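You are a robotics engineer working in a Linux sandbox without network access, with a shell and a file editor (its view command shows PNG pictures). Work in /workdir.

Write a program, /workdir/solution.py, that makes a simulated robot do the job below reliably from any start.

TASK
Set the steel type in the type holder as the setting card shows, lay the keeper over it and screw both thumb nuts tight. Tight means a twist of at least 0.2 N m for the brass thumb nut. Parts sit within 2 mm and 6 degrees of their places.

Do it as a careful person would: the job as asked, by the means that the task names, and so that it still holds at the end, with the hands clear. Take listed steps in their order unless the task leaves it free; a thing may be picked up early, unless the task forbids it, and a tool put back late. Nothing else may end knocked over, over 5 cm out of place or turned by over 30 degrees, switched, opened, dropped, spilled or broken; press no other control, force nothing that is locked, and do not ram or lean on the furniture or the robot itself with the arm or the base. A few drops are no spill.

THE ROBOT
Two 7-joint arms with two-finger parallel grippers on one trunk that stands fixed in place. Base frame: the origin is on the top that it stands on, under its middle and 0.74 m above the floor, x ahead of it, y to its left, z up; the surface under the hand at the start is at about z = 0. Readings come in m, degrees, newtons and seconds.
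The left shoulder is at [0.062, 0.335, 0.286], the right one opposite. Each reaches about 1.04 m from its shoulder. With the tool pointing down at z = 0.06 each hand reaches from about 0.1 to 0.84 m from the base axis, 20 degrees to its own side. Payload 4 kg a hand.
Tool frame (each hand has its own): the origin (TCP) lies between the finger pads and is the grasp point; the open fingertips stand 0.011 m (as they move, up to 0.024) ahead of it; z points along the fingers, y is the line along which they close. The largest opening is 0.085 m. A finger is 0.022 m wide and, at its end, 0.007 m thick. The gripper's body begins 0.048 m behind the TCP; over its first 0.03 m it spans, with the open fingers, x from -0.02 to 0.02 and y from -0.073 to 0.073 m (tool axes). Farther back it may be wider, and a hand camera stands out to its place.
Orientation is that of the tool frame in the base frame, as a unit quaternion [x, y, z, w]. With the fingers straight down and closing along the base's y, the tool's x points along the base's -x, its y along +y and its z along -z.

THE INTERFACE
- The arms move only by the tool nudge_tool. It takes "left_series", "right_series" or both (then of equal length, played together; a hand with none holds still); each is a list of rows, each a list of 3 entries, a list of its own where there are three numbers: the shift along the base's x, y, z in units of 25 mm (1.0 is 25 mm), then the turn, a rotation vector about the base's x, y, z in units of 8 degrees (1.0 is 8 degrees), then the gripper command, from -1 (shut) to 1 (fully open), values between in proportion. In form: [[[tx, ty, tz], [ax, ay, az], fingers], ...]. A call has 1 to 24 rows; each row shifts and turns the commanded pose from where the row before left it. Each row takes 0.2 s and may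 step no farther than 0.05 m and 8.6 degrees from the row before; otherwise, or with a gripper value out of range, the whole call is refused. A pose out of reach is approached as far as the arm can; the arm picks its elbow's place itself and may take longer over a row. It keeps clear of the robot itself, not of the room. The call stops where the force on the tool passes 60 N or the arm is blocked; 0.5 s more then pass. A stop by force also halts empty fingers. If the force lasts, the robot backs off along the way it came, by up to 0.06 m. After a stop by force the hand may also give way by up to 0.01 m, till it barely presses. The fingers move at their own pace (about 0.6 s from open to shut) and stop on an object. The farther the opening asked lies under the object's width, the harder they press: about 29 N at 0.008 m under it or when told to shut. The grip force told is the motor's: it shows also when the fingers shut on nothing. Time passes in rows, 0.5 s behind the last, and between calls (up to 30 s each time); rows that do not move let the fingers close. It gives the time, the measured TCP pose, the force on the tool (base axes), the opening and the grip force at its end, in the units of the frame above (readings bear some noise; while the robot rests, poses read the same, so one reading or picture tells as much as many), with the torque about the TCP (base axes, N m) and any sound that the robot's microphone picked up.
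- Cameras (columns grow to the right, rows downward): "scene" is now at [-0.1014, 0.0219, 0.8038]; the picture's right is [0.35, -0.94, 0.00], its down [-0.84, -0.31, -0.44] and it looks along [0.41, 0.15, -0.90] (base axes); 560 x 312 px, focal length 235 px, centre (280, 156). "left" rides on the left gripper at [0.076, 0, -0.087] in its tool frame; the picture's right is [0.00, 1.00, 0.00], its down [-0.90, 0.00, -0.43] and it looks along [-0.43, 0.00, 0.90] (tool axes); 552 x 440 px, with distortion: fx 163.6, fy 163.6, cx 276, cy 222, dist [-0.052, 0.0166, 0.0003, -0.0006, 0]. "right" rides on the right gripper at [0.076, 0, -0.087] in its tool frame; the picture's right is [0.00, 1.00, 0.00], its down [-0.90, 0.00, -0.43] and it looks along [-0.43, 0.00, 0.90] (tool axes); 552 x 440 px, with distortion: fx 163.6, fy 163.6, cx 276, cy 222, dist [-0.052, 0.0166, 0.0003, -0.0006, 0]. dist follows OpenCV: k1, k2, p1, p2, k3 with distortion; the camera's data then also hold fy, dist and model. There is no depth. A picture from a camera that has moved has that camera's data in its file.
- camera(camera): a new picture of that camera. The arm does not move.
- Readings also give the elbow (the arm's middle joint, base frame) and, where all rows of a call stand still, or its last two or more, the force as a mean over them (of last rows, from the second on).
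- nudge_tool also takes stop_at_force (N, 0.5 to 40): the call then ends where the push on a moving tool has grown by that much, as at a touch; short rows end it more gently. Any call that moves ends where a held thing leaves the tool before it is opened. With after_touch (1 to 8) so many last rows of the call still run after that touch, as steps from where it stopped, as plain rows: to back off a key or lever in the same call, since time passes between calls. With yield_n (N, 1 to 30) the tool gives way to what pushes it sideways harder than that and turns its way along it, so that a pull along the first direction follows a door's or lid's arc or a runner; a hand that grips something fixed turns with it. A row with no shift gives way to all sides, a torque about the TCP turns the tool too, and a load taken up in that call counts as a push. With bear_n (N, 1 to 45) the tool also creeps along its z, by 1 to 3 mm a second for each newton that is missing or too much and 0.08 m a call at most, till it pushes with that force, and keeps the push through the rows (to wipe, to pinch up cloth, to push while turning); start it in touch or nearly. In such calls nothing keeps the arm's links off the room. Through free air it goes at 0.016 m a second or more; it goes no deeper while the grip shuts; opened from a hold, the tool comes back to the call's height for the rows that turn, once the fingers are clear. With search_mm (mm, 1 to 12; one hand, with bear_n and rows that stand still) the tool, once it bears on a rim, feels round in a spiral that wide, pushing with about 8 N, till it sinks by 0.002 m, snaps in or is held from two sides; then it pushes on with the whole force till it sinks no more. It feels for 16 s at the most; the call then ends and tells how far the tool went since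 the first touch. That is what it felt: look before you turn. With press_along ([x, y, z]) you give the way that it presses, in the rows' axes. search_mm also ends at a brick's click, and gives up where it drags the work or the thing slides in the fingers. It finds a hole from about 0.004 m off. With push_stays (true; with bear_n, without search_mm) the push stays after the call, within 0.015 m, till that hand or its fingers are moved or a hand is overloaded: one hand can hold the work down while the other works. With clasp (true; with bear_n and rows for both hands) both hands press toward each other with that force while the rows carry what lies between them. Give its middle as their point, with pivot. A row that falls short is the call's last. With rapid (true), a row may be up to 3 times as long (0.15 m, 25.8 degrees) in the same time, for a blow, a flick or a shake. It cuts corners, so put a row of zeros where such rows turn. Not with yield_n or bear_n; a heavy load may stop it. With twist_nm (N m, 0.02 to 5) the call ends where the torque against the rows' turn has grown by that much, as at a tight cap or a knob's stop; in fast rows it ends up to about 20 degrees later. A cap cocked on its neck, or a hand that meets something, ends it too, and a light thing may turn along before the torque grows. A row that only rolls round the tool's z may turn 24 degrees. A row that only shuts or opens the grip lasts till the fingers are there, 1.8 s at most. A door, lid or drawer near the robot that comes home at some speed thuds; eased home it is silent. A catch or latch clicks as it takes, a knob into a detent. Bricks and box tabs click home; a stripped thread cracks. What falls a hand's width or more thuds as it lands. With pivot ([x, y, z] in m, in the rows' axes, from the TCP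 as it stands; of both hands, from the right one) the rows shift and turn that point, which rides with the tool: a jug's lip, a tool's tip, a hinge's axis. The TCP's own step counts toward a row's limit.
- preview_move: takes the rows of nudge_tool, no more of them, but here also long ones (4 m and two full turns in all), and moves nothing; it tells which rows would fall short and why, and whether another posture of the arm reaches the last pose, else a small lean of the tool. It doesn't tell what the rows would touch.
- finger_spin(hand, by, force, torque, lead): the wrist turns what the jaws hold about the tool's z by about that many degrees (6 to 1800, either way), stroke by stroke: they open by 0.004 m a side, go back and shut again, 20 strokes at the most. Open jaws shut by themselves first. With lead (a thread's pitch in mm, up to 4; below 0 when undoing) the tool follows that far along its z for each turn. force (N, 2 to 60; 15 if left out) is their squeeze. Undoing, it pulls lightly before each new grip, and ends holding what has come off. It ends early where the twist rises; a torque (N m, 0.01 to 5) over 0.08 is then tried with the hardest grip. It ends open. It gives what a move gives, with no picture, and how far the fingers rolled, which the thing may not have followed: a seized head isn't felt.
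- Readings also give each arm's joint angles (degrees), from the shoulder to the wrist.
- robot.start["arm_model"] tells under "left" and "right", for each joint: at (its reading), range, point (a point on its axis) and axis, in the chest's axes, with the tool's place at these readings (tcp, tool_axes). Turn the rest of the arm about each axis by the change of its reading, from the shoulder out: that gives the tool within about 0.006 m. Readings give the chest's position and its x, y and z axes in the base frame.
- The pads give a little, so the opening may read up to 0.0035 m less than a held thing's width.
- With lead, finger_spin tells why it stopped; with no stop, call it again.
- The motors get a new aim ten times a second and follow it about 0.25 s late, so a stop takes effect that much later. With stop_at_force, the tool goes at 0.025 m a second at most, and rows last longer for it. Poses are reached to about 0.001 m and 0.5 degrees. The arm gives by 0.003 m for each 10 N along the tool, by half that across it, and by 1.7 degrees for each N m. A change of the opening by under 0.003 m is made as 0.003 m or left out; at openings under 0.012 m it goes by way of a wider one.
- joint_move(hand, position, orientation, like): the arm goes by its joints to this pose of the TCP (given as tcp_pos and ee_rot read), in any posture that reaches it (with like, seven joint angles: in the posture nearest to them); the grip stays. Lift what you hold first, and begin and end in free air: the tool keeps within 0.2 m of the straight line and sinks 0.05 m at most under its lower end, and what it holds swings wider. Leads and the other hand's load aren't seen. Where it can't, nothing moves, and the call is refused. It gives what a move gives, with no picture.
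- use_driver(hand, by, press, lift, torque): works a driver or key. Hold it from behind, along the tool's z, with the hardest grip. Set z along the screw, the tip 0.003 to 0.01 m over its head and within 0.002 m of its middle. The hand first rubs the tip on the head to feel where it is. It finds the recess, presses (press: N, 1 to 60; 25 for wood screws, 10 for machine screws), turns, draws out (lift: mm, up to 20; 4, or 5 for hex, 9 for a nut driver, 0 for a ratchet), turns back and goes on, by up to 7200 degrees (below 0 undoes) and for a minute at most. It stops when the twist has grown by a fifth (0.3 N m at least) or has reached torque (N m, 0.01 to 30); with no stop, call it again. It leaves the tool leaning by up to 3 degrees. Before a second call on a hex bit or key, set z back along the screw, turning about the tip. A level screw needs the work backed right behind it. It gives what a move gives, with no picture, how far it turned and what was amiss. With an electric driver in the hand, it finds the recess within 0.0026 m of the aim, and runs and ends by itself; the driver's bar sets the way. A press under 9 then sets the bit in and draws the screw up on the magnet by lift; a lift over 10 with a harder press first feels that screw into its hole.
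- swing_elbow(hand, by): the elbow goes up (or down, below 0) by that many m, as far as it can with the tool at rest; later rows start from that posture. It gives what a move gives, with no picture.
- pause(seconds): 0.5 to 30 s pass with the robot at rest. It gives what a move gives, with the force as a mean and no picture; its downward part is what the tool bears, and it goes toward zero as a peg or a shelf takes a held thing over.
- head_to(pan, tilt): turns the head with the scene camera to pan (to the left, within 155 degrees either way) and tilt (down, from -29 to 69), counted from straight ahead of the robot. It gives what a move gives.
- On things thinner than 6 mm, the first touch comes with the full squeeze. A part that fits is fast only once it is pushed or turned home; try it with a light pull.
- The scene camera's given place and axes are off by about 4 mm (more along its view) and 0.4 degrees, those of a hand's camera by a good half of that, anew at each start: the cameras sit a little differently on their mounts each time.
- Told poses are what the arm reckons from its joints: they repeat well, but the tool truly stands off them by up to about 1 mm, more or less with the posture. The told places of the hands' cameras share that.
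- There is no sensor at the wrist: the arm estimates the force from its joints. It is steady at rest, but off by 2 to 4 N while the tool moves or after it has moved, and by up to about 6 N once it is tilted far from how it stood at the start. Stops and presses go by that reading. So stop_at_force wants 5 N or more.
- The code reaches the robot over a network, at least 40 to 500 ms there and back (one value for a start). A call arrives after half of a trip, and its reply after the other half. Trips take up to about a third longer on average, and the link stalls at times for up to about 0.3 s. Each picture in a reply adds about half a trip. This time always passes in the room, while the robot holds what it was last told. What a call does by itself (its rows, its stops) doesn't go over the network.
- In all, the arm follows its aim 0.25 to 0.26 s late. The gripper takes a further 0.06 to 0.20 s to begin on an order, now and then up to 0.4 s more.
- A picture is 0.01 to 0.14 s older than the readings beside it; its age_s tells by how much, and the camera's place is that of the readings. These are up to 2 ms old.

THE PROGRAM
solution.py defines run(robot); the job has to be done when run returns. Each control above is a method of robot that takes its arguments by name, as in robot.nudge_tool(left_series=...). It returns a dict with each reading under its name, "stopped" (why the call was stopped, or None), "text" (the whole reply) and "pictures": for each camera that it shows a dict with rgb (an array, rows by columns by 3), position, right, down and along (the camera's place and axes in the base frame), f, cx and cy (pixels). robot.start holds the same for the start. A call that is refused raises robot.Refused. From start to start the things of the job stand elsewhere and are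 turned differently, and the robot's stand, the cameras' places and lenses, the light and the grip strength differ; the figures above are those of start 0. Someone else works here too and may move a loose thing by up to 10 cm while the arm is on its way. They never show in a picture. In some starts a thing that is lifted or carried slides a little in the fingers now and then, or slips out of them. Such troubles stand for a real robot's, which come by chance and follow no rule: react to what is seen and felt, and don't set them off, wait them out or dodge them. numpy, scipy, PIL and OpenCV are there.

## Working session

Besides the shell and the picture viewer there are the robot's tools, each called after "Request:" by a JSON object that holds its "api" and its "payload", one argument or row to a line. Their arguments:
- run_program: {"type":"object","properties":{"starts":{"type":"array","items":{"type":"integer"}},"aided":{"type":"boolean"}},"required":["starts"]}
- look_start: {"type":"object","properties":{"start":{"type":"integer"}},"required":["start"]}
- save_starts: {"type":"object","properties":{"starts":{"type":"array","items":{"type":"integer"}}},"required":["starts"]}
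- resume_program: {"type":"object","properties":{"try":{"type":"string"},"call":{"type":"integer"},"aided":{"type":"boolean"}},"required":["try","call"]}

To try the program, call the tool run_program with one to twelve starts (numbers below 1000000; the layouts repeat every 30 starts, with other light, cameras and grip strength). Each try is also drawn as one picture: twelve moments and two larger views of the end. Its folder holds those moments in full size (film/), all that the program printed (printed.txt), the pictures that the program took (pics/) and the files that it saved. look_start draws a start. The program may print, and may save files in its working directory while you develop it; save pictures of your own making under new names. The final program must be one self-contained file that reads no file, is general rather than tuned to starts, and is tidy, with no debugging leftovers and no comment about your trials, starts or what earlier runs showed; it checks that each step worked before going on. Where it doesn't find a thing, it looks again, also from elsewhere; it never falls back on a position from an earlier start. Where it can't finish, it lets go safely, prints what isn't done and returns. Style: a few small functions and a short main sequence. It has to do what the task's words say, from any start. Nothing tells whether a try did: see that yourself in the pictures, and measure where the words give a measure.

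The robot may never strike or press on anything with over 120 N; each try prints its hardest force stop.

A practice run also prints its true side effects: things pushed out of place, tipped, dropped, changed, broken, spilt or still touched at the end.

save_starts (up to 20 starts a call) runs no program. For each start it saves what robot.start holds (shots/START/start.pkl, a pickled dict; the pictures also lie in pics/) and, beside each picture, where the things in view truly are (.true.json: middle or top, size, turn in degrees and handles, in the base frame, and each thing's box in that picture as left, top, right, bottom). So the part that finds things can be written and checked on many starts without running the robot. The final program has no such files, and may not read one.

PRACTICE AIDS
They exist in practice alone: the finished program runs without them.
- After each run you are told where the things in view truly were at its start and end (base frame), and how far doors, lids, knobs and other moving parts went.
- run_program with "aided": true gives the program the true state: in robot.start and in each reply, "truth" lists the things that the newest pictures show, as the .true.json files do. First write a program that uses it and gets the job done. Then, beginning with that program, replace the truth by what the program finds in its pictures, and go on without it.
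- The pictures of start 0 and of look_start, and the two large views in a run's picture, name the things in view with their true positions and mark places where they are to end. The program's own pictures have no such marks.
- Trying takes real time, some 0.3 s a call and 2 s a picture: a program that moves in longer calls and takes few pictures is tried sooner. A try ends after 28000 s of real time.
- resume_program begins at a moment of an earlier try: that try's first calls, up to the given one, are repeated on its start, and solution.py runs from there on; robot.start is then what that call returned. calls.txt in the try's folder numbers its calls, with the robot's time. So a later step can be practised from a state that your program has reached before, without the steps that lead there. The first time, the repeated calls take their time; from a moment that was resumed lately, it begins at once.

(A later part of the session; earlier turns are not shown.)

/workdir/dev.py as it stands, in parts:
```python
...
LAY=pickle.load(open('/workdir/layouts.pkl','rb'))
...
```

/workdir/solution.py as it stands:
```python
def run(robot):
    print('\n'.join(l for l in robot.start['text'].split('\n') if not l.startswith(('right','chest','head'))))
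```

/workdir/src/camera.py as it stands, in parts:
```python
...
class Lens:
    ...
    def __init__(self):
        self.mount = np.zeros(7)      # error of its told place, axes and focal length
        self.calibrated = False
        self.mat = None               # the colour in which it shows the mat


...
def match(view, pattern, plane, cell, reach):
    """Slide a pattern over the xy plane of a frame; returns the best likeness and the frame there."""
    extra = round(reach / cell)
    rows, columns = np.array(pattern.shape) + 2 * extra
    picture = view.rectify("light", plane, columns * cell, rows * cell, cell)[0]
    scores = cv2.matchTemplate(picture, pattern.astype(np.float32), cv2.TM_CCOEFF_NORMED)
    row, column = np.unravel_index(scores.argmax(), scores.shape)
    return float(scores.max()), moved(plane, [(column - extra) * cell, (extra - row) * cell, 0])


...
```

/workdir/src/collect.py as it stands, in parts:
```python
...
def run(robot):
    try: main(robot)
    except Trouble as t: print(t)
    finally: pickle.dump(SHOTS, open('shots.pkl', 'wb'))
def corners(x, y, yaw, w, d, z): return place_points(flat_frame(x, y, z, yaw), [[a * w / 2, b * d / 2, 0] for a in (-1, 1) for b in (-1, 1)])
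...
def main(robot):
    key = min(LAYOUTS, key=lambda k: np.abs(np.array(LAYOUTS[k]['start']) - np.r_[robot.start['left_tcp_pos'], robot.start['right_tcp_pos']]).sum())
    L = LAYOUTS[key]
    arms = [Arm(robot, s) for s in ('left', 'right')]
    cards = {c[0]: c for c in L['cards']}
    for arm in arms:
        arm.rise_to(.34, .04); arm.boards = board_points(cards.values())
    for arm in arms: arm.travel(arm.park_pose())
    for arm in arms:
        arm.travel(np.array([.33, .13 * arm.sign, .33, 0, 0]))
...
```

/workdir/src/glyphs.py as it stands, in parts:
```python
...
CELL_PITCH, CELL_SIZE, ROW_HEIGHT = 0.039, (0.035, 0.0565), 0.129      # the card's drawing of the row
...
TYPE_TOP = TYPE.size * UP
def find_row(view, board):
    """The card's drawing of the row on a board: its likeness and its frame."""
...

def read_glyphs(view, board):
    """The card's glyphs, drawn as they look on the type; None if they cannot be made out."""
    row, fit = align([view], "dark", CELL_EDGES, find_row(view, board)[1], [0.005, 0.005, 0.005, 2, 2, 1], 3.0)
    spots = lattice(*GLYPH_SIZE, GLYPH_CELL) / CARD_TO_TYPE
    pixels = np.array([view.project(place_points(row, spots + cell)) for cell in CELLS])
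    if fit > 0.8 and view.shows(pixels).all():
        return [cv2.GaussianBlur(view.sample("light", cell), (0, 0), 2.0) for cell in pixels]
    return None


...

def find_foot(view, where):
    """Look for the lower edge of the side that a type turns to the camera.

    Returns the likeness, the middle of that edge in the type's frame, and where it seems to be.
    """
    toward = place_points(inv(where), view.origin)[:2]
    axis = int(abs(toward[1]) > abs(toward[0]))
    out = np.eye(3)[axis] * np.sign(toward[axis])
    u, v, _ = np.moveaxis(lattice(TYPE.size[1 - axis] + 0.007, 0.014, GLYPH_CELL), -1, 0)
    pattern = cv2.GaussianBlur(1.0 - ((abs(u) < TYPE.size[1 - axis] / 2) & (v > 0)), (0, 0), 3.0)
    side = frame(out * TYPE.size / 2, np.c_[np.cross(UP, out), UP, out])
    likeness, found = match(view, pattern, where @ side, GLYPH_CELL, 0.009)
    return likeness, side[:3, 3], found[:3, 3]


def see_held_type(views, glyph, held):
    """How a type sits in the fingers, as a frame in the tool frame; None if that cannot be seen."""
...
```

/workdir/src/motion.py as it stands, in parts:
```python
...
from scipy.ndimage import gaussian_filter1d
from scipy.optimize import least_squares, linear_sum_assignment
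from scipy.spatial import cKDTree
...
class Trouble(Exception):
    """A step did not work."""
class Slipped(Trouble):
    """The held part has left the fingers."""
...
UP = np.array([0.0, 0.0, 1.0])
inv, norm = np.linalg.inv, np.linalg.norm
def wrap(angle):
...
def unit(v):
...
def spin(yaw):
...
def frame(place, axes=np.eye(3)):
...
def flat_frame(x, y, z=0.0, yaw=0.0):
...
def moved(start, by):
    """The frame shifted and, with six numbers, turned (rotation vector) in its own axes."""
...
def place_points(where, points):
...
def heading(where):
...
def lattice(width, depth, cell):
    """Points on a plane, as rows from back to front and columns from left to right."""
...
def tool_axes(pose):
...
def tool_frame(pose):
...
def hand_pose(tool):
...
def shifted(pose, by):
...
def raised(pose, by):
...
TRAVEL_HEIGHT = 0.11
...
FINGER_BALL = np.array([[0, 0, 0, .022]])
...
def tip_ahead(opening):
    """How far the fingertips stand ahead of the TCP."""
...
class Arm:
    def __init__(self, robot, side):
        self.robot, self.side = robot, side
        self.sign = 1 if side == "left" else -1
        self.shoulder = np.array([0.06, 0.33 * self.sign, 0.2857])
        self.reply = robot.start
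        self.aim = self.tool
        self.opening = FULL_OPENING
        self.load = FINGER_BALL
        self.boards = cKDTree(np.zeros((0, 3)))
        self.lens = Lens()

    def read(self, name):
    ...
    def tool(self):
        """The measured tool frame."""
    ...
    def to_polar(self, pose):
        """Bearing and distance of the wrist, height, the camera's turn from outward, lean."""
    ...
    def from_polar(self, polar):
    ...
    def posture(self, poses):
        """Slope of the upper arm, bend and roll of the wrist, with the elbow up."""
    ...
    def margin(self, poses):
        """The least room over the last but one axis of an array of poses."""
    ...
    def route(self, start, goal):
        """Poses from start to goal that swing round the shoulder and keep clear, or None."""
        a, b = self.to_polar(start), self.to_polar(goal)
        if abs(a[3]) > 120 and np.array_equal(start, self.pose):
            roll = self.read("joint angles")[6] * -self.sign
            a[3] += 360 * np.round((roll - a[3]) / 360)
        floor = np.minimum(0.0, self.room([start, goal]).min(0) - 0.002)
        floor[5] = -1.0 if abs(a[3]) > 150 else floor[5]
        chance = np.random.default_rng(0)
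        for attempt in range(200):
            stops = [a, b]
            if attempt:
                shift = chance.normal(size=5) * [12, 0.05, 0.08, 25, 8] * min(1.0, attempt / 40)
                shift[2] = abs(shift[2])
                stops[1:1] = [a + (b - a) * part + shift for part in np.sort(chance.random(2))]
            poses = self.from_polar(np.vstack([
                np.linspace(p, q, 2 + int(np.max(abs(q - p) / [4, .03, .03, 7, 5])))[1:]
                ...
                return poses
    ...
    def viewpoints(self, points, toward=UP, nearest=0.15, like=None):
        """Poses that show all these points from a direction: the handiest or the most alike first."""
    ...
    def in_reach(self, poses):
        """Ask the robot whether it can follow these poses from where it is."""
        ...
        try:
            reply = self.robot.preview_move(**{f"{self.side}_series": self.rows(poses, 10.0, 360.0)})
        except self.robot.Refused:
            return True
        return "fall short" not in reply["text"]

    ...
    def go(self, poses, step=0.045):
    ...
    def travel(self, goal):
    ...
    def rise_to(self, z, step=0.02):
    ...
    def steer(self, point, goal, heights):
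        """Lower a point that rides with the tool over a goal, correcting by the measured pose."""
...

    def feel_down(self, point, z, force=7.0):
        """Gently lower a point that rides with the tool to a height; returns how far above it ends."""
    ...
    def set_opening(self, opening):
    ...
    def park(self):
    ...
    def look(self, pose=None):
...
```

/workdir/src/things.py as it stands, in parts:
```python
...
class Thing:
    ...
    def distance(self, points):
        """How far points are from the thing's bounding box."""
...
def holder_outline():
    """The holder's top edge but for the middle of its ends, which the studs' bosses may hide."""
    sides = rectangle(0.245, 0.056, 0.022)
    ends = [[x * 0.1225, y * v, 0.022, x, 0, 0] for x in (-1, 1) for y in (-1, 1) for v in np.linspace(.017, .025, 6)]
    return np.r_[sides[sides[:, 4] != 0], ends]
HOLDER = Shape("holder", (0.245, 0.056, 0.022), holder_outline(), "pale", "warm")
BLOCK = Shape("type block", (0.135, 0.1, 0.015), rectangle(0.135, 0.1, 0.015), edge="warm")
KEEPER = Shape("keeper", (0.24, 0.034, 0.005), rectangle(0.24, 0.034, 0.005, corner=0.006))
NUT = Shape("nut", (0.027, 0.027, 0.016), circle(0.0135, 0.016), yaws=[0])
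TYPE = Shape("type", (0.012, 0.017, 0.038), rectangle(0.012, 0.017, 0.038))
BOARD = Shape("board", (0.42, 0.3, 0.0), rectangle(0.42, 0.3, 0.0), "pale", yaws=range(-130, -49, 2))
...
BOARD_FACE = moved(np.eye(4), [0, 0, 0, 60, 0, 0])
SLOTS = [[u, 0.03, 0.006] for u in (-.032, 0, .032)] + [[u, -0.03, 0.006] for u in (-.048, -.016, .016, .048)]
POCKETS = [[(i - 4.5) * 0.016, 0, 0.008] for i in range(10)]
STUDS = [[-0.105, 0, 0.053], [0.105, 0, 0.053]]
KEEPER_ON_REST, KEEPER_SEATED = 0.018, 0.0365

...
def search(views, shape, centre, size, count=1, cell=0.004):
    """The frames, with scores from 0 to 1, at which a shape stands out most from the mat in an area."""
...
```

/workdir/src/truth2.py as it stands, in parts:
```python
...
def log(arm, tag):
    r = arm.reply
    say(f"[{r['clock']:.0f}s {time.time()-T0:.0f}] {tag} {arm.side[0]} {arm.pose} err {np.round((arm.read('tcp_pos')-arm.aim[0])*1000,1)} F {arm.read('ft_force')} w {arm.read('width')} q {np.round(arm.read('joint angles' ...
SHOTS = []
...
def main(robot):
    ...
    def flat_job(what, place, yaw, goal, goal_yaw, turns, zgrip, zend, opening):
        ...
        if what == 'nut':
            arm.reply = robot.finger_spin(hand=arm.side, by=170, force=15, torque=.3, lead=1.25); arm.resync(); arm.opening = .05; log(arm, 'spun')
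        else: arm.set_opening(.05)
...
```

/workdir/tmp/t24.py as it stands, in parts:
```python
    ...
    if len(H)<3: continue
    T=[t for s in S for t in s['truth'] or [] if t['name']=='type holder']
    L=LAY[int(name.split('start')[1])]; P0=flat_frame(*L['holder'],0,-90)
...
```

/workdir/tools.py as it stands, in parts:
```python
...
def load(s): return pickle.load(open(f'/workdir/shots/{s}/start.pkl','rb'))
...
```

```bash
cd /workdir; sed -i 's/0\.056, 0\.022)/0.056, 0.0228)/g; s/y \* v, 0\.022,/y * v, 0.0228,/; s/= 0.018, 0.0365/= 0.0178, 0.0365/' src/things.py; grep -n "0.0228" src/things.py
cat > src/bench.py <<'E'


# ---------------------------------------------------------------- finding things

FLAT_SPREAD = [0.005, 0.005, 0, 0, 0, 3]


def varied(poses, apart=40):
    """Those of the poses whose yaw differs well from that of all earlier ones."""
    chosen = []
    for pose in poses:
        if all(abs(wrap(pose[3] - other[3])) > apart for other in chosen):
            chosen.append(pose)
    return chosen


class Bench:
    """The two arms, of which one works at a time, and what is known of the things before them."""

    def __init__(self, robot):
        self.robot = robot
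        self.arms = [Arm(robot, side) for side in ("left", "right")]
        self.busy = self.card = self.holder = self.keeper = None
        self.blocks, self.nuts, self.types = [], [], []

    @property
    def things(self):
        return [self.holder, self.keeper] + self.blocks + self.nuts + self.types

    def use(self, arm):
        if self.busy not in (None, arm):
            self.busy.park()
        self.busy = arm
        if self.holder is not None and not arm.lens.calibrated:
            calibrate(self, arm)

    def views(self, points, toward=UP, nearest=0.15, count=3):
        """Pictures of these points, taken one by one from different places, the best first."""
        options = [(pose[2] + 0.03 * (arm is not self.busy) + 0.02 * rank, arm, pose) for arm in self.arms
                   for rank, pose in enumerate(varied(arm.viewpoints(points, toward, nearest)))]
        for _, arm, pose in sorted(options, key=lambda option: option[0])[:count]:
            self.use(arm)
            arm.rise_to(TRAVEL_HEIGHT)
            if arm.route(arm.pose, pose) is not None:
                yield arm.look(pose)

    def shift(self, thing, where):
        """Note a thing's new frame; what stands in or on it has gone along."""
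        change = where @ inv(thing.where)
        for other in self.things:
            if thing.shape in (HOLDER, BLOCK) and other is not thing and thing.distance(other.place * [1, 1, 0]) <= 0:
                other.where = change @ other.where
        thing.where = where


def survey(bench):
    """Look over the bench from above the boards till everything is found."""
    for arm in bench.arms:
        arm.rise_to(0.31, 0.04)
    for arm in bench.arms:
        arm.park()
    views = []
    for bearing, turn, lean in ((-30, -140, 12), (-52, -128, 5), (-15, -100, 20)):
        for arm in bench.arms:
            bench.use(arm)
            views.append(arm.look(arm.from_polar([bearing * arm.sign, 0.42, 0.31, turn * arm.sign, lean])))
        if take_stock(bench, views):
            return
    raise Trouble("the card, the holder, the keeper, two type blocks and two nuts were not all found")


def take_stock(bench, views):
    def best(shape, count, z=0.0, area=(0.66, 1.36), least=0.52):
        found = search(views, shape, np.array([0.33, 0, z]), area, count)
        return [Thing(shape, where) for score, where in found if score > least]

    boards = best(BOARD, 2, area=(0.75, 1.8), least=0.88)
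    holder, keeper, blocks = best(HOLDER, 1), best(KEEPER, 1, KEEPER_ON_REST), best(BLOCK, 2)
    nuts = [nut for nut in best(NUT, 6) if all(other.distance(nut.place) > 0.004 for other in blocks)
            and all(other.distance(nut.place + KEEPER_ON_REST * UP) > 0.004 for other in keeper)]
    likeness = [max(find_row(view, board.where)[0] for view in views) for board in boards]
    if not (holder and keeper and len(blocks) == 2 and len(nuts) >= 2 and max(likeness, default=0) > 0.15):
        return False
    (bench.holder,), (bench.keeper,), bench.blocks, bench.nuts = holder, keeper, blocks, nuts[:2]
    bench.card = boards[int(np.argmax(likeness))].where
    face = lattice(*BOARD.size[:2], 0.01).reshape(-1, 3) + [0, BOARD.size[1] / 2, 0]
    for arm in bench.arms:
        arm.boards = cKDTree(np.vstack([place_points(board.where @ BOARD_FACE, face) for board in boards]))
    return True


def find_again(bench, thing, views, reach=0.13):
    """Search pictures for a thing near where it was; returns whether it was found."""
    shape = thing.shape
    rivals = [other for other in bench.things if other is not thing and other.shape.colour == shape.colour
              and other.shape is not TYPE]
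    side = 2 * reach + shape.size[0] + 0.03
    for score, where in search(views, shape, thing.place, (side, side), 3, 0.003):
        if score > 0.52 and all(other.distance(np.r_[where[:2, 3], other.place[2]]) > 0 for other in rivals):
            if abs(wrap(heading(where) - heading(thing.where))) > 90:
                where = moved(where, [0, 0, 0, 0, 0, 180])
            where, fit = align(views, shape.edge, shape.outline, where, FLAT_SPREAD)
            if fit > 0.6:
                bench.shift(thing, where)
                return True
    return False


def locate(bench, thing):
    """Look at a thing from above, and farther round if it is not there; returns the picture."""
    for border, reach in ((0.01, 0.05), (0.1, 0.13)):
        for view in bench.views(thing.corners(border), count=2):
            if find_again(bench, thing, [view], reach):
                return view
    raise Trouble(f"the {thing.shape.name} is not to be found")


def calibrate(bench, arm):
    """Learn how a hand's camera is mounted by seeing the holder from several sides."""
    for nearest in (0.15, 0.22):
        poses = varied(arm.viewpoints(bench.holder.corners(0.012), nearest=nearest))[:6]
        arm.rise_to(TRAVEL_HEIGHT)
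        views = [arm.look(pose) for pose in sorted(poses, key=lambda pose: arm.to_polar(pose)[3])
                 if arm.route(arm.pose, pose) is not None]
        if not views:
            return
        where, fit = bench.holder.where, 0.0
        for reach in (8.0, 3.0):
            where, fit = align(views, "warm", HOLDER.outline, where, [.01, .01, 0, 0, 0, 3], reach, calibrate=True)
        if fit > 0.7:
            bench.shift(bench.holder, where)
            arm.lens.calibrated = True
            return
        arm.lens.mount = np.zeros(7)
        find_again(bench, bench.holder, views[-1:])
    raise Trouble(f"the {arm.side} camera does not show the holder clearly")


def read_card(bench):
    """The glyphs for the pockets, from left to right."""
    row = moved(bench.card @ BOARD_FACE, [0, ROW_HEIGHT, 0])
    corners = place_points(row, [[u, v, 0] for u in np.linspace(-0.21, 0.21, 7) for v in (-0.04, 0.04)])
    for view in bench.views(corners, place_points(row, unit(np.array([0, 0.4, 1]))) - row[:3, 3], 0.2, count=5):
        glyphs = read_glyphs(view, bench.card)
        if glyphs:
            return glyphs
    raise Trouble("the setting card cannot be read")


def read_block(view, block, glyphs):
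    """For each slot of a block, the likeness and frame of its type, taken for each of the glyphs."""
    both_ways = [[[find_glyph(view, glyph, moved(where, slot), 0.0025) for glyph in glyphs] for slot in SLOTS]
                 for where in (block.where, moved(block.where, [0, 0, 0, 0, 0, 180]))]
    return max(both_ways, key=lambda slots: sum(max(found[0] for found in slot) for slot in slots))


def choose_type(bench, glyphs):
    """The piece of type for each glyph; the spare pieces are noted as things, too."""
    for attempt in range(3):
        slots = []
        for block in bench.blocks:
            for view in bench.views(block.corners(0.012) + 0.025 * UP, nearest=0.125 + 0.01 * attempt):
                if find_again(bench, block, [view]):
                    slots += read_block(view, block, glyphs)
                    break
            else:
                locate(bench, block)
        likeness = np.array([[found[0] for found in slot] for slot in slots]).reshape(-1, len(glyphs))
        wanted, chosen = linear_sum_assignment(-likeness.T)
        if len(slots) == 2 * len(SLOTS) and likeness[chosen, wanted].min() > 0.72:
            line = [Thing(TYPE, slots[slot][i][1], glyphs[i]) for i, slot in zip(wanted, chosen)]
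            spare = [Thing(TYPE, slot[0][1]) for i, slot in enumerate(slots) if i not in chosen]
            bench.types = line + spare
            return line
    raise Trouble("the type that the card asks for is not all to be found")
E
cat > src/handling.py <<'E'


# ---------------------------------------------------------------- taking and placing
# A grip is (cost, hand pose, opening on the way down); a seat is a frame in the holder's frame.

LIFT = 0.06
KEEPER_BALLS = np.array([[x, 0, 0.016, 0.022] for x in (-0.105, -0.05, 0, 0.05, 0.105)])


def type_grips(where):
    """Pinches on the upper end of an upright type: by its front and back, or by its sides."""
    for turn in range(0, 360, 90):
        depth, width, opening, cost = (0.008, 0.012, 0.021, 18) if turn % 180 else (0.018, 0.017, 0.032, 0)
        for lean in range(-36, 37, 4):
            pose = np.r_[place_points(where, TYPE_TOP - depth * UP), heading(where) + turn, lean]
            axes, side = tool_axes(pose), np.sign(lean)
            corner = side * spin(pose[3])[:, 0] * (0.011 - 0.0001 * abs(lean))      # the pads' lowest corner
            yield cost + abs(lean), shifted(pose, corner + axes @ [0.011 * side, 0, -tip_ahead(width)]), opening


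def flat_grips(part):
    """Grips from straight above on the middle of the keeper or a nut."""
    width = part.shape.size[1]
    tips = part.place[2] + 0.0065 if part.shape is NUT else max(part.place[2] - 0.003, 0.001)
    for turn in range(0, 360, 20 if part.shape is NUT else 180):
        for cost, play in ((0, 0.016), (20, 0.008)):
            yield cost, np.r_[part.place[:2], tips + tip_ahead(width), heading(part.where) + turn, 0], width + play


def finger_points(pose, opening):
    """Points on the outside of the open fingers."""
    return place_points(tool_frame(pose), [
        [x, side * (opening / 2 + out), tip_ahead(opening) - back] for x in (-0.011, 0, 0.011) for side in (-1, 1)
        for back, out in ((0, 0), (0, 0.008), (0.012, 0.014), (0.025, 0.02), (0.04, 0.03))])


def carried(pose, old, new):
    """The hand pose that goes along when a frame is moved."""
    return hand_pose(new @ inv(old) @ tool_frame(pose))


def options(bench, part, grips, goals):
    """All ways to take a part to one of some frames: (cost, arm, pick, opening, goal), the best first."""
    others = [other for other in bench.things if other is not part and other.distance(part.place) > 0]
    ways = []
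    for cost, pick, opening in grips:
        points = finger_points(pick, opening)
        gap = min(other.distance(points).min() for other in others)
        if gap > 0.001:
            ways += [(cost + 5000 * max(0, 0.006 - gap), pick, opening, goal) for goal in goals]
    stations = np.array([[pick, carried(pick, part.where, goal)] for _, pick, _, goal in ways]).reshape(-1, 2, 5)
    poses = np.concatenate([stations, raised(stations, LIFT)]
                           + [stations[:, 1:] + [0, 0, 0, turn, 0] for turn in part.shape.swing], axis=1)
    found = []
    for arm in bench.arms if ways else []:
        roll = abs(arm.posture(poses.reshape(-1, 5))[2]).reshape(len(ways), -1).max(1)
        for (cost, *way), margin, twist in zip(ways, arm.margin(poses), roll):
            if margin > 0:
                found.append((cost + 1500 * max(0, 0.012 - margin) + 0.15 * max(0, twist - 90), arm, *way))
    return sorted(found, key=lambda option: option[0])


def approach(bench, part, ways):
    """Bring a hand over a part by the first way that the arm can follow to its end."""
    for _, arm, pick, opening, goal in ways[:15]:
        bench.use(arm)
        arm.rise_to(TRAVEL_HEIGHT)
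        place = carried(pick, part.where, goal)
        there, on = arm.route(arm.pose, raised(pick, LIFT)), arm.route(raised(pick, LIFT), raised(place, LIFT))
        if there is not None and on is not None and arm.in_reach(
                np.vstack([there[::3], there[-1], pick, there[-1], on[::3], on[-1], place])):
            arm.opening = opening
            arm.go(there)
            return arm, pick, goal
    raise Trouble(f"no hand can take the {part.shape.name} to its place")


def confirm(view, part):
    """A part's frame as a close picture shows it; None if it is not there."""
    if part.shape is TYPE:
        likeness, where = find_glyph(view, part.glyph, part.where, 0.005)
        return where if likeness > 0.7 else None
    where, fit = align([view], part.shape.edge, part.shape.outline, part.where, FLAT_SPREAD)
    return where if fit > 0.6 else None


def pick_up(arm, part, pick):
    """Take the part under the hand and lift it; returns its frame in the tool frame."""
    arm.go(raised(pick, 0.035), 0.0125)
    where = confirm(arm.look(), part)
    if where is None:
        raise Trouble(f"the {part.shape.name} is no longer where it was")
    pick, part.where = carried(pick, part.where, where), where
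    arm.go(raised(pick, 0.03), 0.008)
    arm.steer(np.zeros(3), pick[:3], [0.02, 0.008, 0.0])
    held = inv(arm.tool) @ part.where
    if abs(arm.set_opening(0.0) - abs(held[1, :3]) @ part.shape.size) > 0.003 + 0.009 * (part.shape is NUT) * 1.3:
        raise Trouble(f"the fingers did not close on the {part.shape.name}")
    arm.load = KEEPER_BALLS if part.shape is KEEPER else FINGER_BALL
    arm.go(raised(arm.pose, max(LIFT, TRAVEL_HEIGHT - arm.pose[2])), 0.02)
    return held


def take_aim(bench, arm, part, held, base, goal):
    """See the held part and what it is to go on in the same pictures; returns the part's frame in the tool."""
    for middle in varied(arm.viewpoints(base.corners(0.006), like=hand_pose(goal @ inv(held))), 10)[:6]:
        sides = [shifted(middle, side * tool_axes(middle)[:, 1]) for side in (-0.04, 0.04)]
        if arm.margin(sides) < 0 or arm.route(arm.pose, sides[0]) is None:
            continue
        views = [arm.look(side) for side in sides]
        if arm.read("width") < 0.006:
            raise Slipped("a part slipped out of the fingers")
        where, fit = align(views, base.shape.edge, base.shape.outline, base.where, [.003, .003, .001, 0, 0, 1], 3.0)
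        if fit > 0.7:
            bench.shift(base, where)
        elif not find_again(bench, base, views):
            continue
        seen = see_held_type(views, part.glyph, held) if part.shape is TYPE else see_held_flat(views, part.shape, held)
        if seen is not None:
            return seen
    raise Trouble(f"the {part.shape.name} in the hand and the {base.shape.name} cannot be made out")


def see_held_flat(views, shape, held):
    spread = [0.001, 0.001, 0.002, 1, 3, 1] if shape is KEEPER else [0.001, 0.001, 0.001, 0, 0, 0]
    held, fit = align(views, shape.edge, shape.outline, held, spread, 8.0, held=True)
    return held if fit > 0.55 else None


def insert(bench, arm, part, held, base, goal):
    """Lower a held part onto its seat till it has entered; returns the seat's frame."""
    seat = inv(base.where) @ goal
    mouth, end, enough = part.shape.entry
    for nudge in ([0, 0], [0, 0], [1, 0], [-1, 0], [0, 1], [0, -1]):
        held = take_aim(bench, arm, part, held, base, base.where @ seat)
        goal = moved(base.where, np.r_[nudge, 0] * 0.0013) @ seat
        place = hand_pose(goal @ inv(held))
        place[:3] = np.r_[goal[:2, 3], mouth] - tool_axes(place) @ held[:3, 3]
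        arm.travel(raised(place, 0.045))
        arm.steer(held[:3, 3], np.r_[goal[:2, 3], mouth], [0.027, 0.012, 0.003])
        if end + arm.feel_down(held[:3, 3], end) < enough:
            return goal
        arm.go(raised(arm.pose, 0.045), 0.01)
    raise Trouble(f"the {part.shape.name} does not go onto its seat")


def let_go(arm, play):
    arm.set_opening(float(arm.read("width")) + play)
    arm.load = FINGER_BALL
    arm.go(raised(arm.pose, 0.045), 0.015)


TYPE.entry, KEEPER.entry, NUT.entry = (0.0228, 0.017, 0.0195), (0.053, 0.034, 0.04), (0.053, 0.044, 0.0517)
TYPE.swing, KEEPER.swing, NUT.swing = [], [], [-45, -90, -135, -175]
E
cat > src/job.py <<'E'


# ---------------------------------------------------------------- the job

def pocket(bench, index):
    return moved(bench.holder.where, POCKETS[index])


def set_type(bench, piece, index):
    arm, pick, goal = approach(bench, piece, options(bench, piece, type_grips(piece.where), [pocket(bench, index)]))
    held = pick_up(arm, piece, pick)
    piece.where = insert(bench, arm, piece, held, bench.holder, goal)
    let_go(arm, 0.01)
    likeness, where = find_glyph(arm.look(), piece.glyph, pocket(bench, index), 0.003)
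    if likeness < 0.7:
        raise Trouble("a piece of type does not stand in its pocket")


def set_line(bench, line):
    def side(index):
        ways = options(bench, line[index], type_grips(line[index].where), [pocket(bench, index)])
        return bool(ways) and ways[0][1] is not first

    first = bench.busy
    for index in sorted(range(len(line)), key=side):
        set_type(bench, line[index], index)


def lay_keeper(bench):
    keeper = bench.keeper
    locate(bench, keeper)
    goals = [moved(bench.holder.where, [0, 0, KEEPER_SEATED, 0, 0, turn]) for turn in (0, 180)]
    arm, pick, goal = approach(bench, keeper, options(bench, keeper, flat_grips(keeper), goals))
    held = pick_up(arm, keeper, pick)
    keeper.where = insert(bench, arm, keeper, held, bench.holder, goal)
    let_go(arm, 0.016)
    for view in bench.views(keeper.corners(0.01)):
        where, fit = align([view], KEEPER.edge, KEEPER.outline, keeper.where, [.003, .003, .003, 0, 2, 1])
        if fit > 0.7:
            keeper.where = where
            return
    raise Trouble("the keeper does not lie on the holder")


def nut_ways(bench, nut, stud):
    goals = [moved(bench.holder.where, STUDS[stud] + [0, 0, turn]) for turn in range(0, 360, 20)]
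    grips = list(flat_grips(nut))
    return options(bench, nut, grips, goals)


def screw_nut(bench, nut, stud):
    locate(bench, nut)
    arm, pick, goal = approach(bench, nut, nut_ways(bench, nut, stud))
    held = pick_up(arm, nut, pick)
    nut.where = insert(bench, arm, nut, held, bench.keeper, goal)
    start = arm.pose
    for _ in range(6):
        arm.reply = bench.robot.finger_spin(hand=arm.side, by=1800, force=15, torque=0.35, lead=1.25)
        if "rose to the torque" in arm.reply["text"]:
            break
    arm.aim = arm.tool
    let_go(arm, 0.012)


def screw_nuts(bench):
    def cost(nuts):
        return sum(min([way[0] for way in nut_ways(bench, nut, stud)[:1]] + [1000]) for stud, nut in enumerate(nuts))

    for stud, nut in enumerate(min(bench.nuts, bench.nuts[::-1], key=cost)):
        screw_nut(bench, nut, stud)


def run(robot):
    bench = Bench(robot)
    try:
        survey(bench)
        line = choose_type(bench, read_card(bench))
        set_line(bench, line)
        lay_keeper(bench)
        screw_nuts(bench)
    except Trouble as trouble:
        print(trouble)
    bench.busy.park()
E
cat > src/devlog.py <<'E'


# ======================= development only =======================
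import pickle, time, traceback, sys
np.set_printoptions(precision=2, suppress=True, linewidth=220)
T0 = time.time(); LOG = []; SHOTS = []; DEV = dict(truth=[], bench=None, clock=0)
def say(*a): LOG.append(f"[{DEV['clock']:.0f}s {time.time()-T0:.0f}] " + ' '.join(str(x) for x in a))
def mm(v): return np.round(np.asarray(v) * 1000, 1).tolist()
class Proxy:
    def __init__(self, robot): self._r = robot; self.n = 0
    def __getattr__(self, name):
        f = getattr(self._r, name)
        if name in ('start', 'Refused'): return f
        def call(**k):
            r = f(**k); self.n += 1
            DEV['clock'] = r.get('clock', DEV['clock'])
            if name == 'camera': DEV['truth'] = r.get('truth') or []
            if r.get('stopped'): say('    #', self.n, name, 'STOP', r['stopped'][:110])
            if name == 'finger_spin': say('    #', self.n, 'spin', mm(r[k['hand'] + '_tcp_pos']), r[k['hand'] + '_width'], [l for l in r['text'].split('\n') if 'rolled' in l or 'twist' in l or 'turn' in l][:3])
            if name == 'preview_move' and 'fall short' in r['text']: say('    preview:', r['text'][:300].replace('\n', ' | '))
            if r.get('sound') or r.get('sounds'): say('    #', self.n, 'SOUND', r.get('sound') or r.get('sounds'))
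            return r
        return call
KEY = {'holder': 'type holder', 'keeper': 'keeper', 'nut': 'thumb nut', 'type': ' type', 'type block': 'block'}
def true_of(shape, where):
    c = place_points(where, shape.size * UP / 2)
    T = [t for t in DEV['truth'] if (t['name'].endswith(' type') if shape is TYPE else KEY[shape.name] in t['name'] and 'leaflet' not in t['name'])]
    if not T: return None
    t = min(T, key=lambda t: norm(np.array(t['centre']) - c))
    return t if norm(np.array(t['centre']) - c) < .035 else None
def err(shape, where):
    t = true_of(shape, where)
    if t is None: return 'n/a'
    d = place_points(where, shape.size * UP / 2) - t['centre']
    return f"{t['name']} err {mm(d[:2] if shape is HOLDER else d)} yaw {wrap(heading(where) - t.get('yaw', 0)):.1f} tilt {t.get('tilt')}"
def tilt(where): return round(float(np.degrees(np.arccos(np.clip(where[2, 2], -1, 1)))), 1)
def hook(name, after=None, before=None, owner=None):
    old = getattr(owner, name) if owner else globals()[name]
    def new(*a, **k):
        if before: before(*a, **k)
        r = old(*a, **k)
        if after: after(r, *a, **k)
        return r
    setattr(owner, name, new) if owner else globals().__setitem__(name, new)
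def _look(v, arm, pose=None):
    v.index = len(SHOTS)
    SHOTS.append(dict(tag=sys._getframe(2).f_code.co_name + '/' + sys._getframe(3).f_code.co_name, side=arm.side, pic=v.data, tcp=arm.read('tcp_pos'), rot=arm.read('ee_rot'), width=v.opening, q=arm.read('joint angles'), truth=DEV['truth'], pose=arm.pose, mount=arm.lens.mount.copy(), mat=arm.lens.mat, call=arm.robot.n))
hook('look', _look, owner=Arm)
hook('__init__', lambda r, b, robot: DEV.update(bench=b), owner=Bench)
hook('take_stock', lambda r, b, v: say('stock', r, r and [(t.shape.name, mm(t.place[:2]), round(heading(t.where))) for t in b.things], r and ('card', mm(b.card[:2, 3]), round(heading(b.card)))))
hook('calibrate', lambda r, b, arm: say('calibrated', arm.side, arm.lens.mount * [1e3, 1e3, 1e3, 1, 1, 1, 100], err(HOLDER, b.holder.where), 'shot', len(SHOTS)))
hook('find_again', lambda r, b, t, v, *a: say('find_again', t.shape.name, r, err(t.shape, t.where), 'shot', v[0].index))
hook('read_glyphs', lambda r, v, b: say('read_glyphs', r is not None, 'shot', v.index))
def _assign(r, cost):
    L = -cost; rest = np.delete(L, r[1], axis=1)
    say('likeness', L[r], 'best spare', rest.max(1) if rest.size else None)
hook('linear_sum_assignment', _assign)
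hook('approach', lambda r, b, part, ways: say('== call', b.robot.n, part.shape.name, r[0].side, 'pick', r[1], 'cost', round(ways[0][0]), 'of', len(ways), 'q', np.round(r[0].read('joint angles')).astype(int).tolist()))
hook('confirm', lambda r, v, part: say('  confirm', None if r is None else (mm(r[:3, 3] - part.place), err(part.shape, r)), 'shot', v.index))
hook('pick_up', lambda r, arm, part, pick: say('  picked w', arm.read('width')))
def _aim(r, b, arm, part, held, base, goal):
    d = inv(held) @ r
    say('  aim shot', len(SHOTS) - 1, 'change', mm(r[:3, 3] - held[:3, 3]), Rotation.from_matrix(r[:3, :3] @ held[:3, :3].T).as_rotvec(degrees=True), '| held', err(part.shape, arm.tool @ r), '| base', err(base.shape, base.where), 'z', mm(base.place[2]))
    DEV['aim'] = part, r
hook('take_aim', _aim)
def _before_feel(arm, point, z, *a, **k):
    if not DEV.get('aided') or not DEV.get('probe', True): return
    part, held = DEV['aim']; arm.look(); t = true_of(part.shape, arm.tool @ held); h = [x for x in DEV['truth'] if x['name'] == 'type holder']
    if t and h:
        H = flat_frame(*h[0]['centre'][:2], 0, h[0]['yaw']); c = place_points(inv(H), t['centre'])
        c[0] -= {TYPE: (np.round(c[0] / .016 - .5) + .5) * .016, KEEPER: 0, NUT: .105 * np.sign(c[0])}[part.shape]
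        e = arm.tool @ held; axis = H[:3, :3].T @ e[:3, 2] * part.shape.size[2] / 2
        cam = H[:3, :3].T @ arm.tool[:3, 0]
        say('  HOVER', part.shape.name, 'centre', mm(c), 'foot', mm(c - axis), 'tilt', t['tilt'], 'est', tilt(e), 'yaw', round(wrap(t['yaw'] - h[0]['yaw']), 1), 'cam', np.round(cam[:2], 1).tolist(), 'zerr', mm(place_points(e, part.shape.size * UP / 2)[2] - t['centre'][2]))
hook('feel_down', lambda r, arm, point, z, *a, **k: say('  felt to', mm(z + r), 'F', arm.read('ft_force')), _before_feel, owner=Arm)
_fg = find_glyph
def find_glyph(view, glyph, where, reach):
    r = _fg(view, glyph, where, reach); who = sys._getframe(1).f_code.co_name
    if who not in ('<listcomp>', 'read_block'): say('     glyph', who, round(r[0], 2), mm((inv(where) @ r[1])[:2, 3]), err(TYPE, r[1]) if 'set' in who else '')
    return r
hook('find_foot', lambda r, v, where: say('     foot', round(r[0], 2), mm(place_points(inv(where), r[2]) - r[1])))
_al = align
def align(views, channel, outline, where, spread, *a, **k):
    r = _al(views, channel, outline, where, spread, *a, **k)
    say('     align', sys._getframe(1).f_code.co_name, round(r[1], 2), mm((inv(where) @ r[0])[:3, 3]), Rotation.from_matrix((inv(where) @ r[0])[:3, :3]).as_rotvec(degrees=True))
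    return r
_ti = Trouble.__init__
Trouble.__init__ = lambda self, *a: (say('TROUBLE', *a, 'call', DEV['bench'].robot.n), _ti(self, *a))[1]
_run = run
def run(robot):
    DEV['aided'] = bool(robot.start.get('truth'))
    try: _run(Proxy(robot))
    except Exception:
        say(traceback.format_exc()); print(traceback.format_exc()[-600:])
    finally:
        say('end'); pickle.dump(SHOTS, open('shots.pkl', 'wb')); open('log.txt', 'w').write('\n'.join(LOG) + '\n')
E
cat > build.sh <<'E'
#!/bin/bash
cd /workdir/src; cat motion.py camera.py things.py glyphs.py bench.py handling.py $(ls rescue.py 2>/dev/null) job.py "$@" > ../solution.py; cd ..; python3 -c "exec(compile(open('solution.py').read(),'solution.py','exec'))" && wc -l solution.py
E
chmod +x build.sh; ./build.sh devlog.py
cat > tmp/t26.py <<'E'
from dev import *
g=use('motion','camera','things','glyphs','bench','handling','job'); globals().update(g)
import time
class R:
    def __init__(s,n): s.start=load(n)
for n in range(30):
    L=LAY[n]; b=Bench(R(n)); t0=time.time()
    b.holder=Thing(HOLDER,flat_frame(*L['holder'],0,-90)); b.keeper=Thing(KEEPER,flat_frame(*L['keeper'][:2],.018,L['keeper'][2]))
    b.blocks=[Thing(BLOCK,flat_frame(*L[k][:2],0,L[k][2])) for k in 'AB']; b.nuts=[Thing(NUT,flat_frame(*x[:2],0,-180)) for x in L['nuts']]
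    cards=[flat_frame(c[1],c[2],0,c[3])@frame([0,-.0965,0]) for c in L['cards']]
    face=lattice(.42,.3,.01).reshape(-1,3)+[0,.15,0]
    for a in b.arms:
        if cards: a.boards=cKDTree(np.vstack([place_points(c@BOARD_FACE,face) for c in cards]))
    T=[Thing(TYPE,moved(k.where,s)) for k in b.blocks for s in SLOTS]; b.types=T
    line=[T[i] for i in (6,3,11,12,0,5,7,9,13,2)]
    out=[]
    for i,p in enumerate(line):
        w=options(b,p,type_grips(p.where),[pocket(b,i)])
        if not w: out.append('NONE'); continue
        c,arm,pick,op,goal=w[0]; place=carried(pick,p.where,goal)
        vp=arm.viewpoints(b.holder.corners(.006),like=place)
        vp=[m for m in varied(vp,10)[:6] if arm.margin([shifted(m,s*tool_axes(m)[:,1]) for s in (-.04,.04)])>=0]
        out.append(f"{arm.side[0]}{'F' if op>.03 else 'S'}{pick[4]:.0f}/{c:.0f}"+(f"[{wrap(vp[0][3]-place[3]):.0f},{vp[0][4]-place[4]:.0f},{vp[0][2]*100:.0f}]" if vp else '[none]'))
    k=options(b,b.keeper,flat_grips(b.keeper),[moved(b.holder.where,[0,0,.0365,0,0,t]) for t in (0,180)])
    out.append('K '+(f'{k[0][1].side[0]}{k[0][0]:.0f}' if k else 'NONE'))
    b.keeper.where=moved(b.holder.where,[0,0,.0365])
    out.append(str([[(lambda w: f'{w[0][1].side[0]}{w[0][0]:.0f}' if w else None)(nut_ways(b,nut,s)) for s in (0,1)] for nut in b.nuts]))
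    out.append('cal '+str([len(varied(a.viewpoints(b.holder.corners(.012)))) for a in b.arms]))
    out.append('blk '+str([min([round(v[2]*100) for a in b.arms for v in a.viewpoints(k.corners(.012)+.025*UP,nearest=.125)[:1]]) for k in b.blocks]))
    for c,cc in zip(cards,L['cards']):
        if 'sett' in cc[0]:
            row=moved(c@BOARD_FACE,[0,ROW_HEIGHT,0]); corners=place_points(row,[[u,v,0] for u in np.linspace(-.21,.21,7) for v in (-.04,.04)])
            out.append('card '+str([(lambda v: (len(v),round(v[0][2]*100),v[0][4]) if len(v) else 0)(a.viewpoints(corners,row[:3,:3]@unit(np.array([0,.4,1])),.2)) for a in b.arms]))
    print(n,' '.join(out),f'{time.time()-t0:.1f}')
E
./py tmp/t26.py
```

```text
36:    sides = rectangle(0.245, 0.056, 0.0228)
37:    ends = [[x * 0.1225, y * v, 0.0228, x, 0, 0] for x in (-1, 1) for y in (-1, 1) for v in np.linspace(.017, .025, 6)]
41:HOLDER = Shape("holder", (0.245, 0.056, 0.0228), holder_outline(), "pale", "warm")
1146 solution.py
0 rF24/24[0,-24,21] lS-24/46[-150,32,10] rF0/0[0,0,21] rF0/3[0,0,21] lF-12/23[-60,19,10] rF28/37[0,-28,21] rF0/0[0,0,21] rF0/4[0,0,21] rF0/8[0,0,21] lF-4/14[-60,12,10] K r0 [[None, 'l17'], ['r1', 'r0']] cal [1, 6] blk [9, 9] card [0, (70, 19, 45.0)] 1.4
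1 lF0/0[0,0,21] rF0/6[60,8,10] lF4/4[0,-4,21] lF8/11[0,-8,21] lF0/0[0,0,21] lF0/0[0,0,21] lF8/8[0,-8,21] lF16/20[0,-16,21] lF16/16[0,-16,21] lF0/0[0,0,21] K l0 [['l1', 'l0'], ['r11', None]] cal [6, 1] blk [9, 9] card [(176, 22, -22.5), (85, 22, -22.5)] 1.5
2 rF4/5[0,-4,21] rF20/22[0,-20,21] rF0/7[0,0,21] lF0/11[-60,8,10] rF16/16[0,-16,21] rF8/9[0,-8,21] rF0/2[0,0,21] lF0/4[-60,8,10] lF0/2[-60,8,10] rF4/4[0,-4,21] K r0 [[None, 'l6'], ['r1', 'r0']] cal [2, 6] blk [9, 9] card [0, (46, 26, -37.5)] 1.2
3 lF0/1[0,0,21] lF-4/16[0,4,21] lF24/38[0,-24,21] rS-24/47[none] lF0/10[0,0,21] lF0/6[0,0,21] lF24/31[0,-24,21] rS-28/48[none] rS-28/48[none] lF0/2[0,0,21] K l0 [['l0', 'l6'], [None, None]] cal [7, 1] blk [9, 9] card [(61, 22, -22.5), (76, 22, -22.5)] 1.4
4 rF4/5[0,-4,21] rF20/24[0,-20,21] rF0/9[0,0,21] lF0/11[-60,8,10] lF4/22[-60,4,10] rF12/12[0,-12,21] rF0/5[0,0,21] lF0/4[-60,8,10] lF0/2[-60,8,10] lF-16/24[-60,24,10] K r0 [['r1', 'r0'], ['r1', 'r0']] cal [2, 6] blk [11, 9] 0.9
5 rF0/0[0,0,21] rF12/12[0,-12,21] lF0/12[-60,8,10] lF0/11[-60,8,10] rF16/16[0,-16,21] rF0/0[0,0,21] lF0/6[-60,8,10] lF0/4[-60,8,10] lF0/2[-60,8,10] rF4/4[0,-4,21] K r0 [['r1', 'r0'], ['r1', 'r0']] cal [2, 6] blk [9, 9] 1.0
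6 rS-12/40[0,12,11] rF12/22[0,-12,21] rF-4/16[0,4,21] lF-8/18[-60,15,10] rF8/8[0,-8,21] rF0/13[0,0,21] lF0/10[-60,8,10] lF0/8[-60,8,10] lF0/9[-60,8,10] rF0/0[0,0,21] K r0 [[None, 'l15'], ['r1', 'r1']] cal [2, 7] blk [9, 9] card [0, (31, 28, -37.5)] 1.1
7 rF4/4[0,-4,21] rF20/22[0,-20,21] lF0/12[-60,8,10] lF0/11[-60,8,10] lF-4/25[-60,12,10] rF8/10[0,-8,21] rF0/4[0,0,21] lF0/4[-60,8,10] lF0/2[-60,8,10] rF8/13[0,-8,21] K r0 [['r1', 'r0'], ['r1', 'r0']] cal [2, 6] blk [9, 9] card [0, (28, 25, 37.5)] 1.4
8 rS-20/46[0,20,11] lS-28/48[30,36,10] lF0/12[-60,8,10] lF0/11[-60,8,10] lF-4/21[-60,12,10] lS-32/50[30,39,10] lF0/6[-60,8,10] lF0/4[-60,8,10] lF0/2[-60,8,10] rF8/8[0,-8,21] K r0 [[None, 'l8'], ['r1', 'r0']] cal [2, 6] blk [9, 9] card [0, (11, 28, 30.0)] 1.2
9 rS-16/43[0,16,11] rF12/23[0,-12,21] lF-8/20[-60,15,10] lF-8/18[-60,15,10] rF8/8[0,-8,21] rF0/15[0,0,21] lF0/10[-60,8,10] lF0/8[-60,8,10] lF0/6[-60,8,10] rF0/0[0,0,21] K r0 [[None, 'l16'], ['r1', 'r1']] cal [2, 7] blk [9, 9] 1.0
10 rF4/6[0,-4,21] rF20/26[0,-20,21] rF0/9[0,0,21] lF0/11[-60,8,10] lF-4/21[-60,12,10] rF12/12[0,-12,21] rF0/3[0,0,21] lF0/4[-60,8,10] lF0/2[-60,8,10] rF12/14[0,-12,21] K r0 [['r13', 'l5'], ['r1', 'r0']] cal [2, 6] blk [11, 9] card [0, (11, 28, 30.0)] 1.5
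11 rF20/34[0,-20,21] lS-24/46[-150,32,10] rF0/0[0,0,21] rF0/1[0,0,21] lS-20/45[-150,28,10] rF28/43[0,-28,21] rF0/0[0,0,21] rF0/2[0,0,21] rF0/6[0,0,21] lF0/19[120,8,10] K r0 [[None, None], ['r1', 'r0']] cal [1, 6] blk [9, 9] card [0, (15, 28, 30.0)] 1.4
12 rF0/0[0,0,21] rF16/16[0,-16,21] lF0/12[-60,8,10] lF0/11[-60,8,10] lF-28/28[-60,35,10] rF4/5[0,-4,21] lF0/6[-60,8,10] lF0/4[-60,8,10] lF0/2[-60,8,10] lF-12/22[-60,20,10] K r0 [['r1', 'r0'], ['r4', 'l2']] cal [2, 6] blk [12, 9] card [0, (72, 17, 45.0)] 1.0
13 lF0/0[0,0,21] rF0/6[60,8,10] lF8/11[0,-8,21] lF16/16[0,-16,21] lF0/2[0,0,21] lF0/3[0,0,21] lF12/12[0,-12,21] rF-8/19[60,15,10] lF20/20[0,-20,21] lF0/0[0,0,21] K l0 [['l1', 'l0'], ['r8', None]] cal [6, 1] blk [9, 9] card [(179, 22, -22.5), (84, 22, -22.5)] 1.5
14 rF4/4[0,-4,21] rF20/22[0,-20,21] lF0/12[-60,8,10] lF0/11[-60,8,10] rF12/15[0,-12,21] rF8/8[0,-8,21] lF0/6[-60,8,10] lF0/4[-60,8,10] lF0/2[-60,8,10] rF4/4[0,-4,21] K r0 [[None, 'l2'], ['r1', 'r0']] cal [2, 6] blk [9, 9] card [0, (71, 19, 45.0)] 1.1
15 rS-4/29[0,4,11] rF12/12[0,-12,21] lF-8/20[-60,15,10] lF-8/18[-60,15,10] rF8/8[0,-8,21] rF0/16[0,0,21] lF0/10[-60,8,10] lF0/8[-60,8,10] lF0/6[-60,8,10] rF0/0[0,0,21] K r0 [[None, 'l14'], ['r1', 'r1']] cal [2, 7] blk [9, 9] card [0, (37, 25, -30.0)] 1.3
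16 rF8/8[0,-8,21] rF24/32[0,-24,21] rF0/10[0,0,21] lF0/11[-60,8,10] lF0/11[-60,8,10] rF12/18[0,-12,21] lF0/6[-60,8,10] lF0/4[-60,8,10] lF0/2[-60,8,10] lF0/10[-60,8,10] K r0 [['r1', 'r0'], ['r1', 'r0']] cal [2, 6] blk [9, 9] card [0, (17, 28, 30.0)] 1.4
17 rF0/0[0,0,21] rF12/12[0,-12,21] lF0/12[-60,8,10] lF0/11[-60,8,10] rF12/15[0,-12,21] rF0/0[0,0,21] lF0/6[-60,8,10] lF0/4[-60,8,10] lF0/2[-60,8,10] rF4/4[0,-4,21] K r0 [[None, 'l2'], ['r1', 'r0']] cal [2, 6] blk [9, 9] card [0, (87, 19, 45.0)] 1.3
18 rF12/25[0,-12,21] rF28/36[0,-28,21] rF0/0[0,0,21] rF0/3[0,0,21] rF24/35[0,-24,21] rF16/24[0,-16,21] rF0/0[0,0,21] rF0/1[0,0,21] rF0/7[0,0,21] rF16/16[0,-16,21] K r0 [[None, 'l16'], ['r1', 'r0']] cal [1, 6] blk [9, 9] card [0, (26, 25, 37.5)] 1.2
19 rF0/0[0,0,21] rF16/18[0,-16,21] rF0/10[0,0,21] lF0/11[-60,8,10] rF16/16[0,-16,21] rF8/8[0,-8,21] lF0/6[-60,8,10] lF0/4[-60,8,10] lF0/2[-60,8,10] rF4/4[0,-4,21] K r0 [[None, 'l2'], ['r1', 'r0']] cal [2, 6] blk [9, 9] 0.9
20 rF4/4[0,-4,21] rF20/20[0,-20,21] rF0/8[0,0,21] lF0/9[-45,8,16] lF-12/23[90,4,16] rF8/8[0,-8,21] rF0/0[0,0,21] lF0/4[-45,8,16] lF0/2[-45,8,16] rF16/16[0,-16,21] K r0 [[None, 'l6'], ['r1', 'r0']] cal [1, 6] blk [11, 9] 0.9
21 rF20/25[0,-20,21] lS-24/46[-150,32,10] rF0/1[0,0,21] rF0/4[0,0,21] lS-20/45[-150,28,10] rF24/29[0,-24,21] rF0/0[0,0,21] rF0/0[0,0,21] rF0/7[0,0,21] rF24/33[0,-24,21] K r0 [[None, 'l16'], ['r1', 'r0']] cal [1, 6] blk [9, 9] 1.0
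22 lF0/0[0,0,21] rF0/6[60,8,10] lF16/30[0,-16,21] rF-4/21[-90,4,11] lF0/7[0,0,21] lF0/0[0,0,21] lF12/12[0,-12,21] lF24/30[0,-24,21] lF28/37[0,-28,21] lF0/0[0,0,21] K l0 [['l1', 'l0'], ['r8', None]] cal [6, 1] blk [9, 9] card [(125, 22, -22.5), (155, 22, -22.5)] 1.2
23 rF4/4[0,-4,21] rF20/22[0,-20,21] rF0/3[0,0,21] rF0/8[0,0,21] lF0/15[-60,8,10] rF8/8[0,-8,21] rF0/0[0,0,21] lF0/4[-60,8,10] lF0/2[-60,8,10] rF8/8[0,-8,21] K r0 [[None, 'l5'], ['r1', 'r0']] cal [2, 6] blk [9, 9] card [0, (11, 30, 30.0)] 1.2
24 rS-16/44[0,16,11] rF20/37[0,-20,21] rF-4/14[0,4,21] lF-8/18[-60,15,10] rF16/21[0,-16,21] lS-32/50[-150,39,10] rF0/7[0,0,21] lF0/8[-60,8,10] lF0/6[-60,8,10] rF4/7[0,-4,21] K r0 [['r1', 'r1'], ['r1', 'r1']] cal [2, 7] blk [9, 9] card [0, (30, 22, -22.5)] 1.2
25 rF8/8[0,-8,21] rF24/24[0,-24,21] rF0/8[0,0,21] lF0/9[-45,8,16] lF-4/18[90,-3,16] rF12/12[0,-12,21] rF0/0[0,0,21] rF0/3[0,0,21] lF0/2[-45,8,16] rF12/12[0,-12,21] K r0 [[None, 'l11'], ['r1', 'r0']] cal [1, 6] blk [9, 9] card [0, (21, 22, 37.5)] 1.1
26 rF0/18[0,0,21] rF16/16[0,-16,21] rF-4/14[0,4,21] lF-8/18[-60,15,10] rF16/21[0,-16,21] rS0/42[0,0,11] rF0/4[0,0,21] lF0/8[-60,8,10] lF0/6[-60,8,10] rF4/4[0,-4,21] K r0 [[None, None], ['r1', 'r1']] cal [2, 7] blk [9, 9] card [0, (78, 26, -37.5)] 1.2
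27 rS-4/29[0,4,11] rF8/9[0,-8,21] rF0/1[0,0,21] rF0/6[0,0,21] rF8/8[0,-8,21] rF-4/21[0,4,21] rF0/0[0,0,21] rF0/3[0,0,21] lF0/2[-60,8,10] rF0/0[0,0,21] K r0 [['r11', 'l8'], ['r13', 'l2']] cal [2, 6] blk [11, 9] card [0, (28, 29, -37.5)] 1.2
28 rF0/0[0,0,21] rF16/16[0,-16,21] rF0/4[0,0,21] rF0/8[0,0,21] rF20/20[0,-20,21] rF4/4[0,-4,21] rF0/0[0,0,21] rF0/2[0,0,21] lF0/2[-45,8,16] rF8/8[0,-8,21] K r0 [[None, 'l7'], ['r1', 'r0']] cal [1, 6] blk [9, 9] card [(2, 22, -22.5), (141, 19, 45.0)] 1.1
29 lF-36/36[90,28,16] lF-36/45[90,28,16] rF0/0[0,0,21] rF0/3[0,0,21] rF20/20[0,-20,21] lS-32/50[-135,39,16] rF0/0[0,0,21] lF0/4[-45,8,16] lF0/2[-45,8,16] rF8/8[0,-8,21] K r0 [[None, 'l4'], ['r1', 'r0']] cal [1, 6] blk [9, 9] 1.0
```

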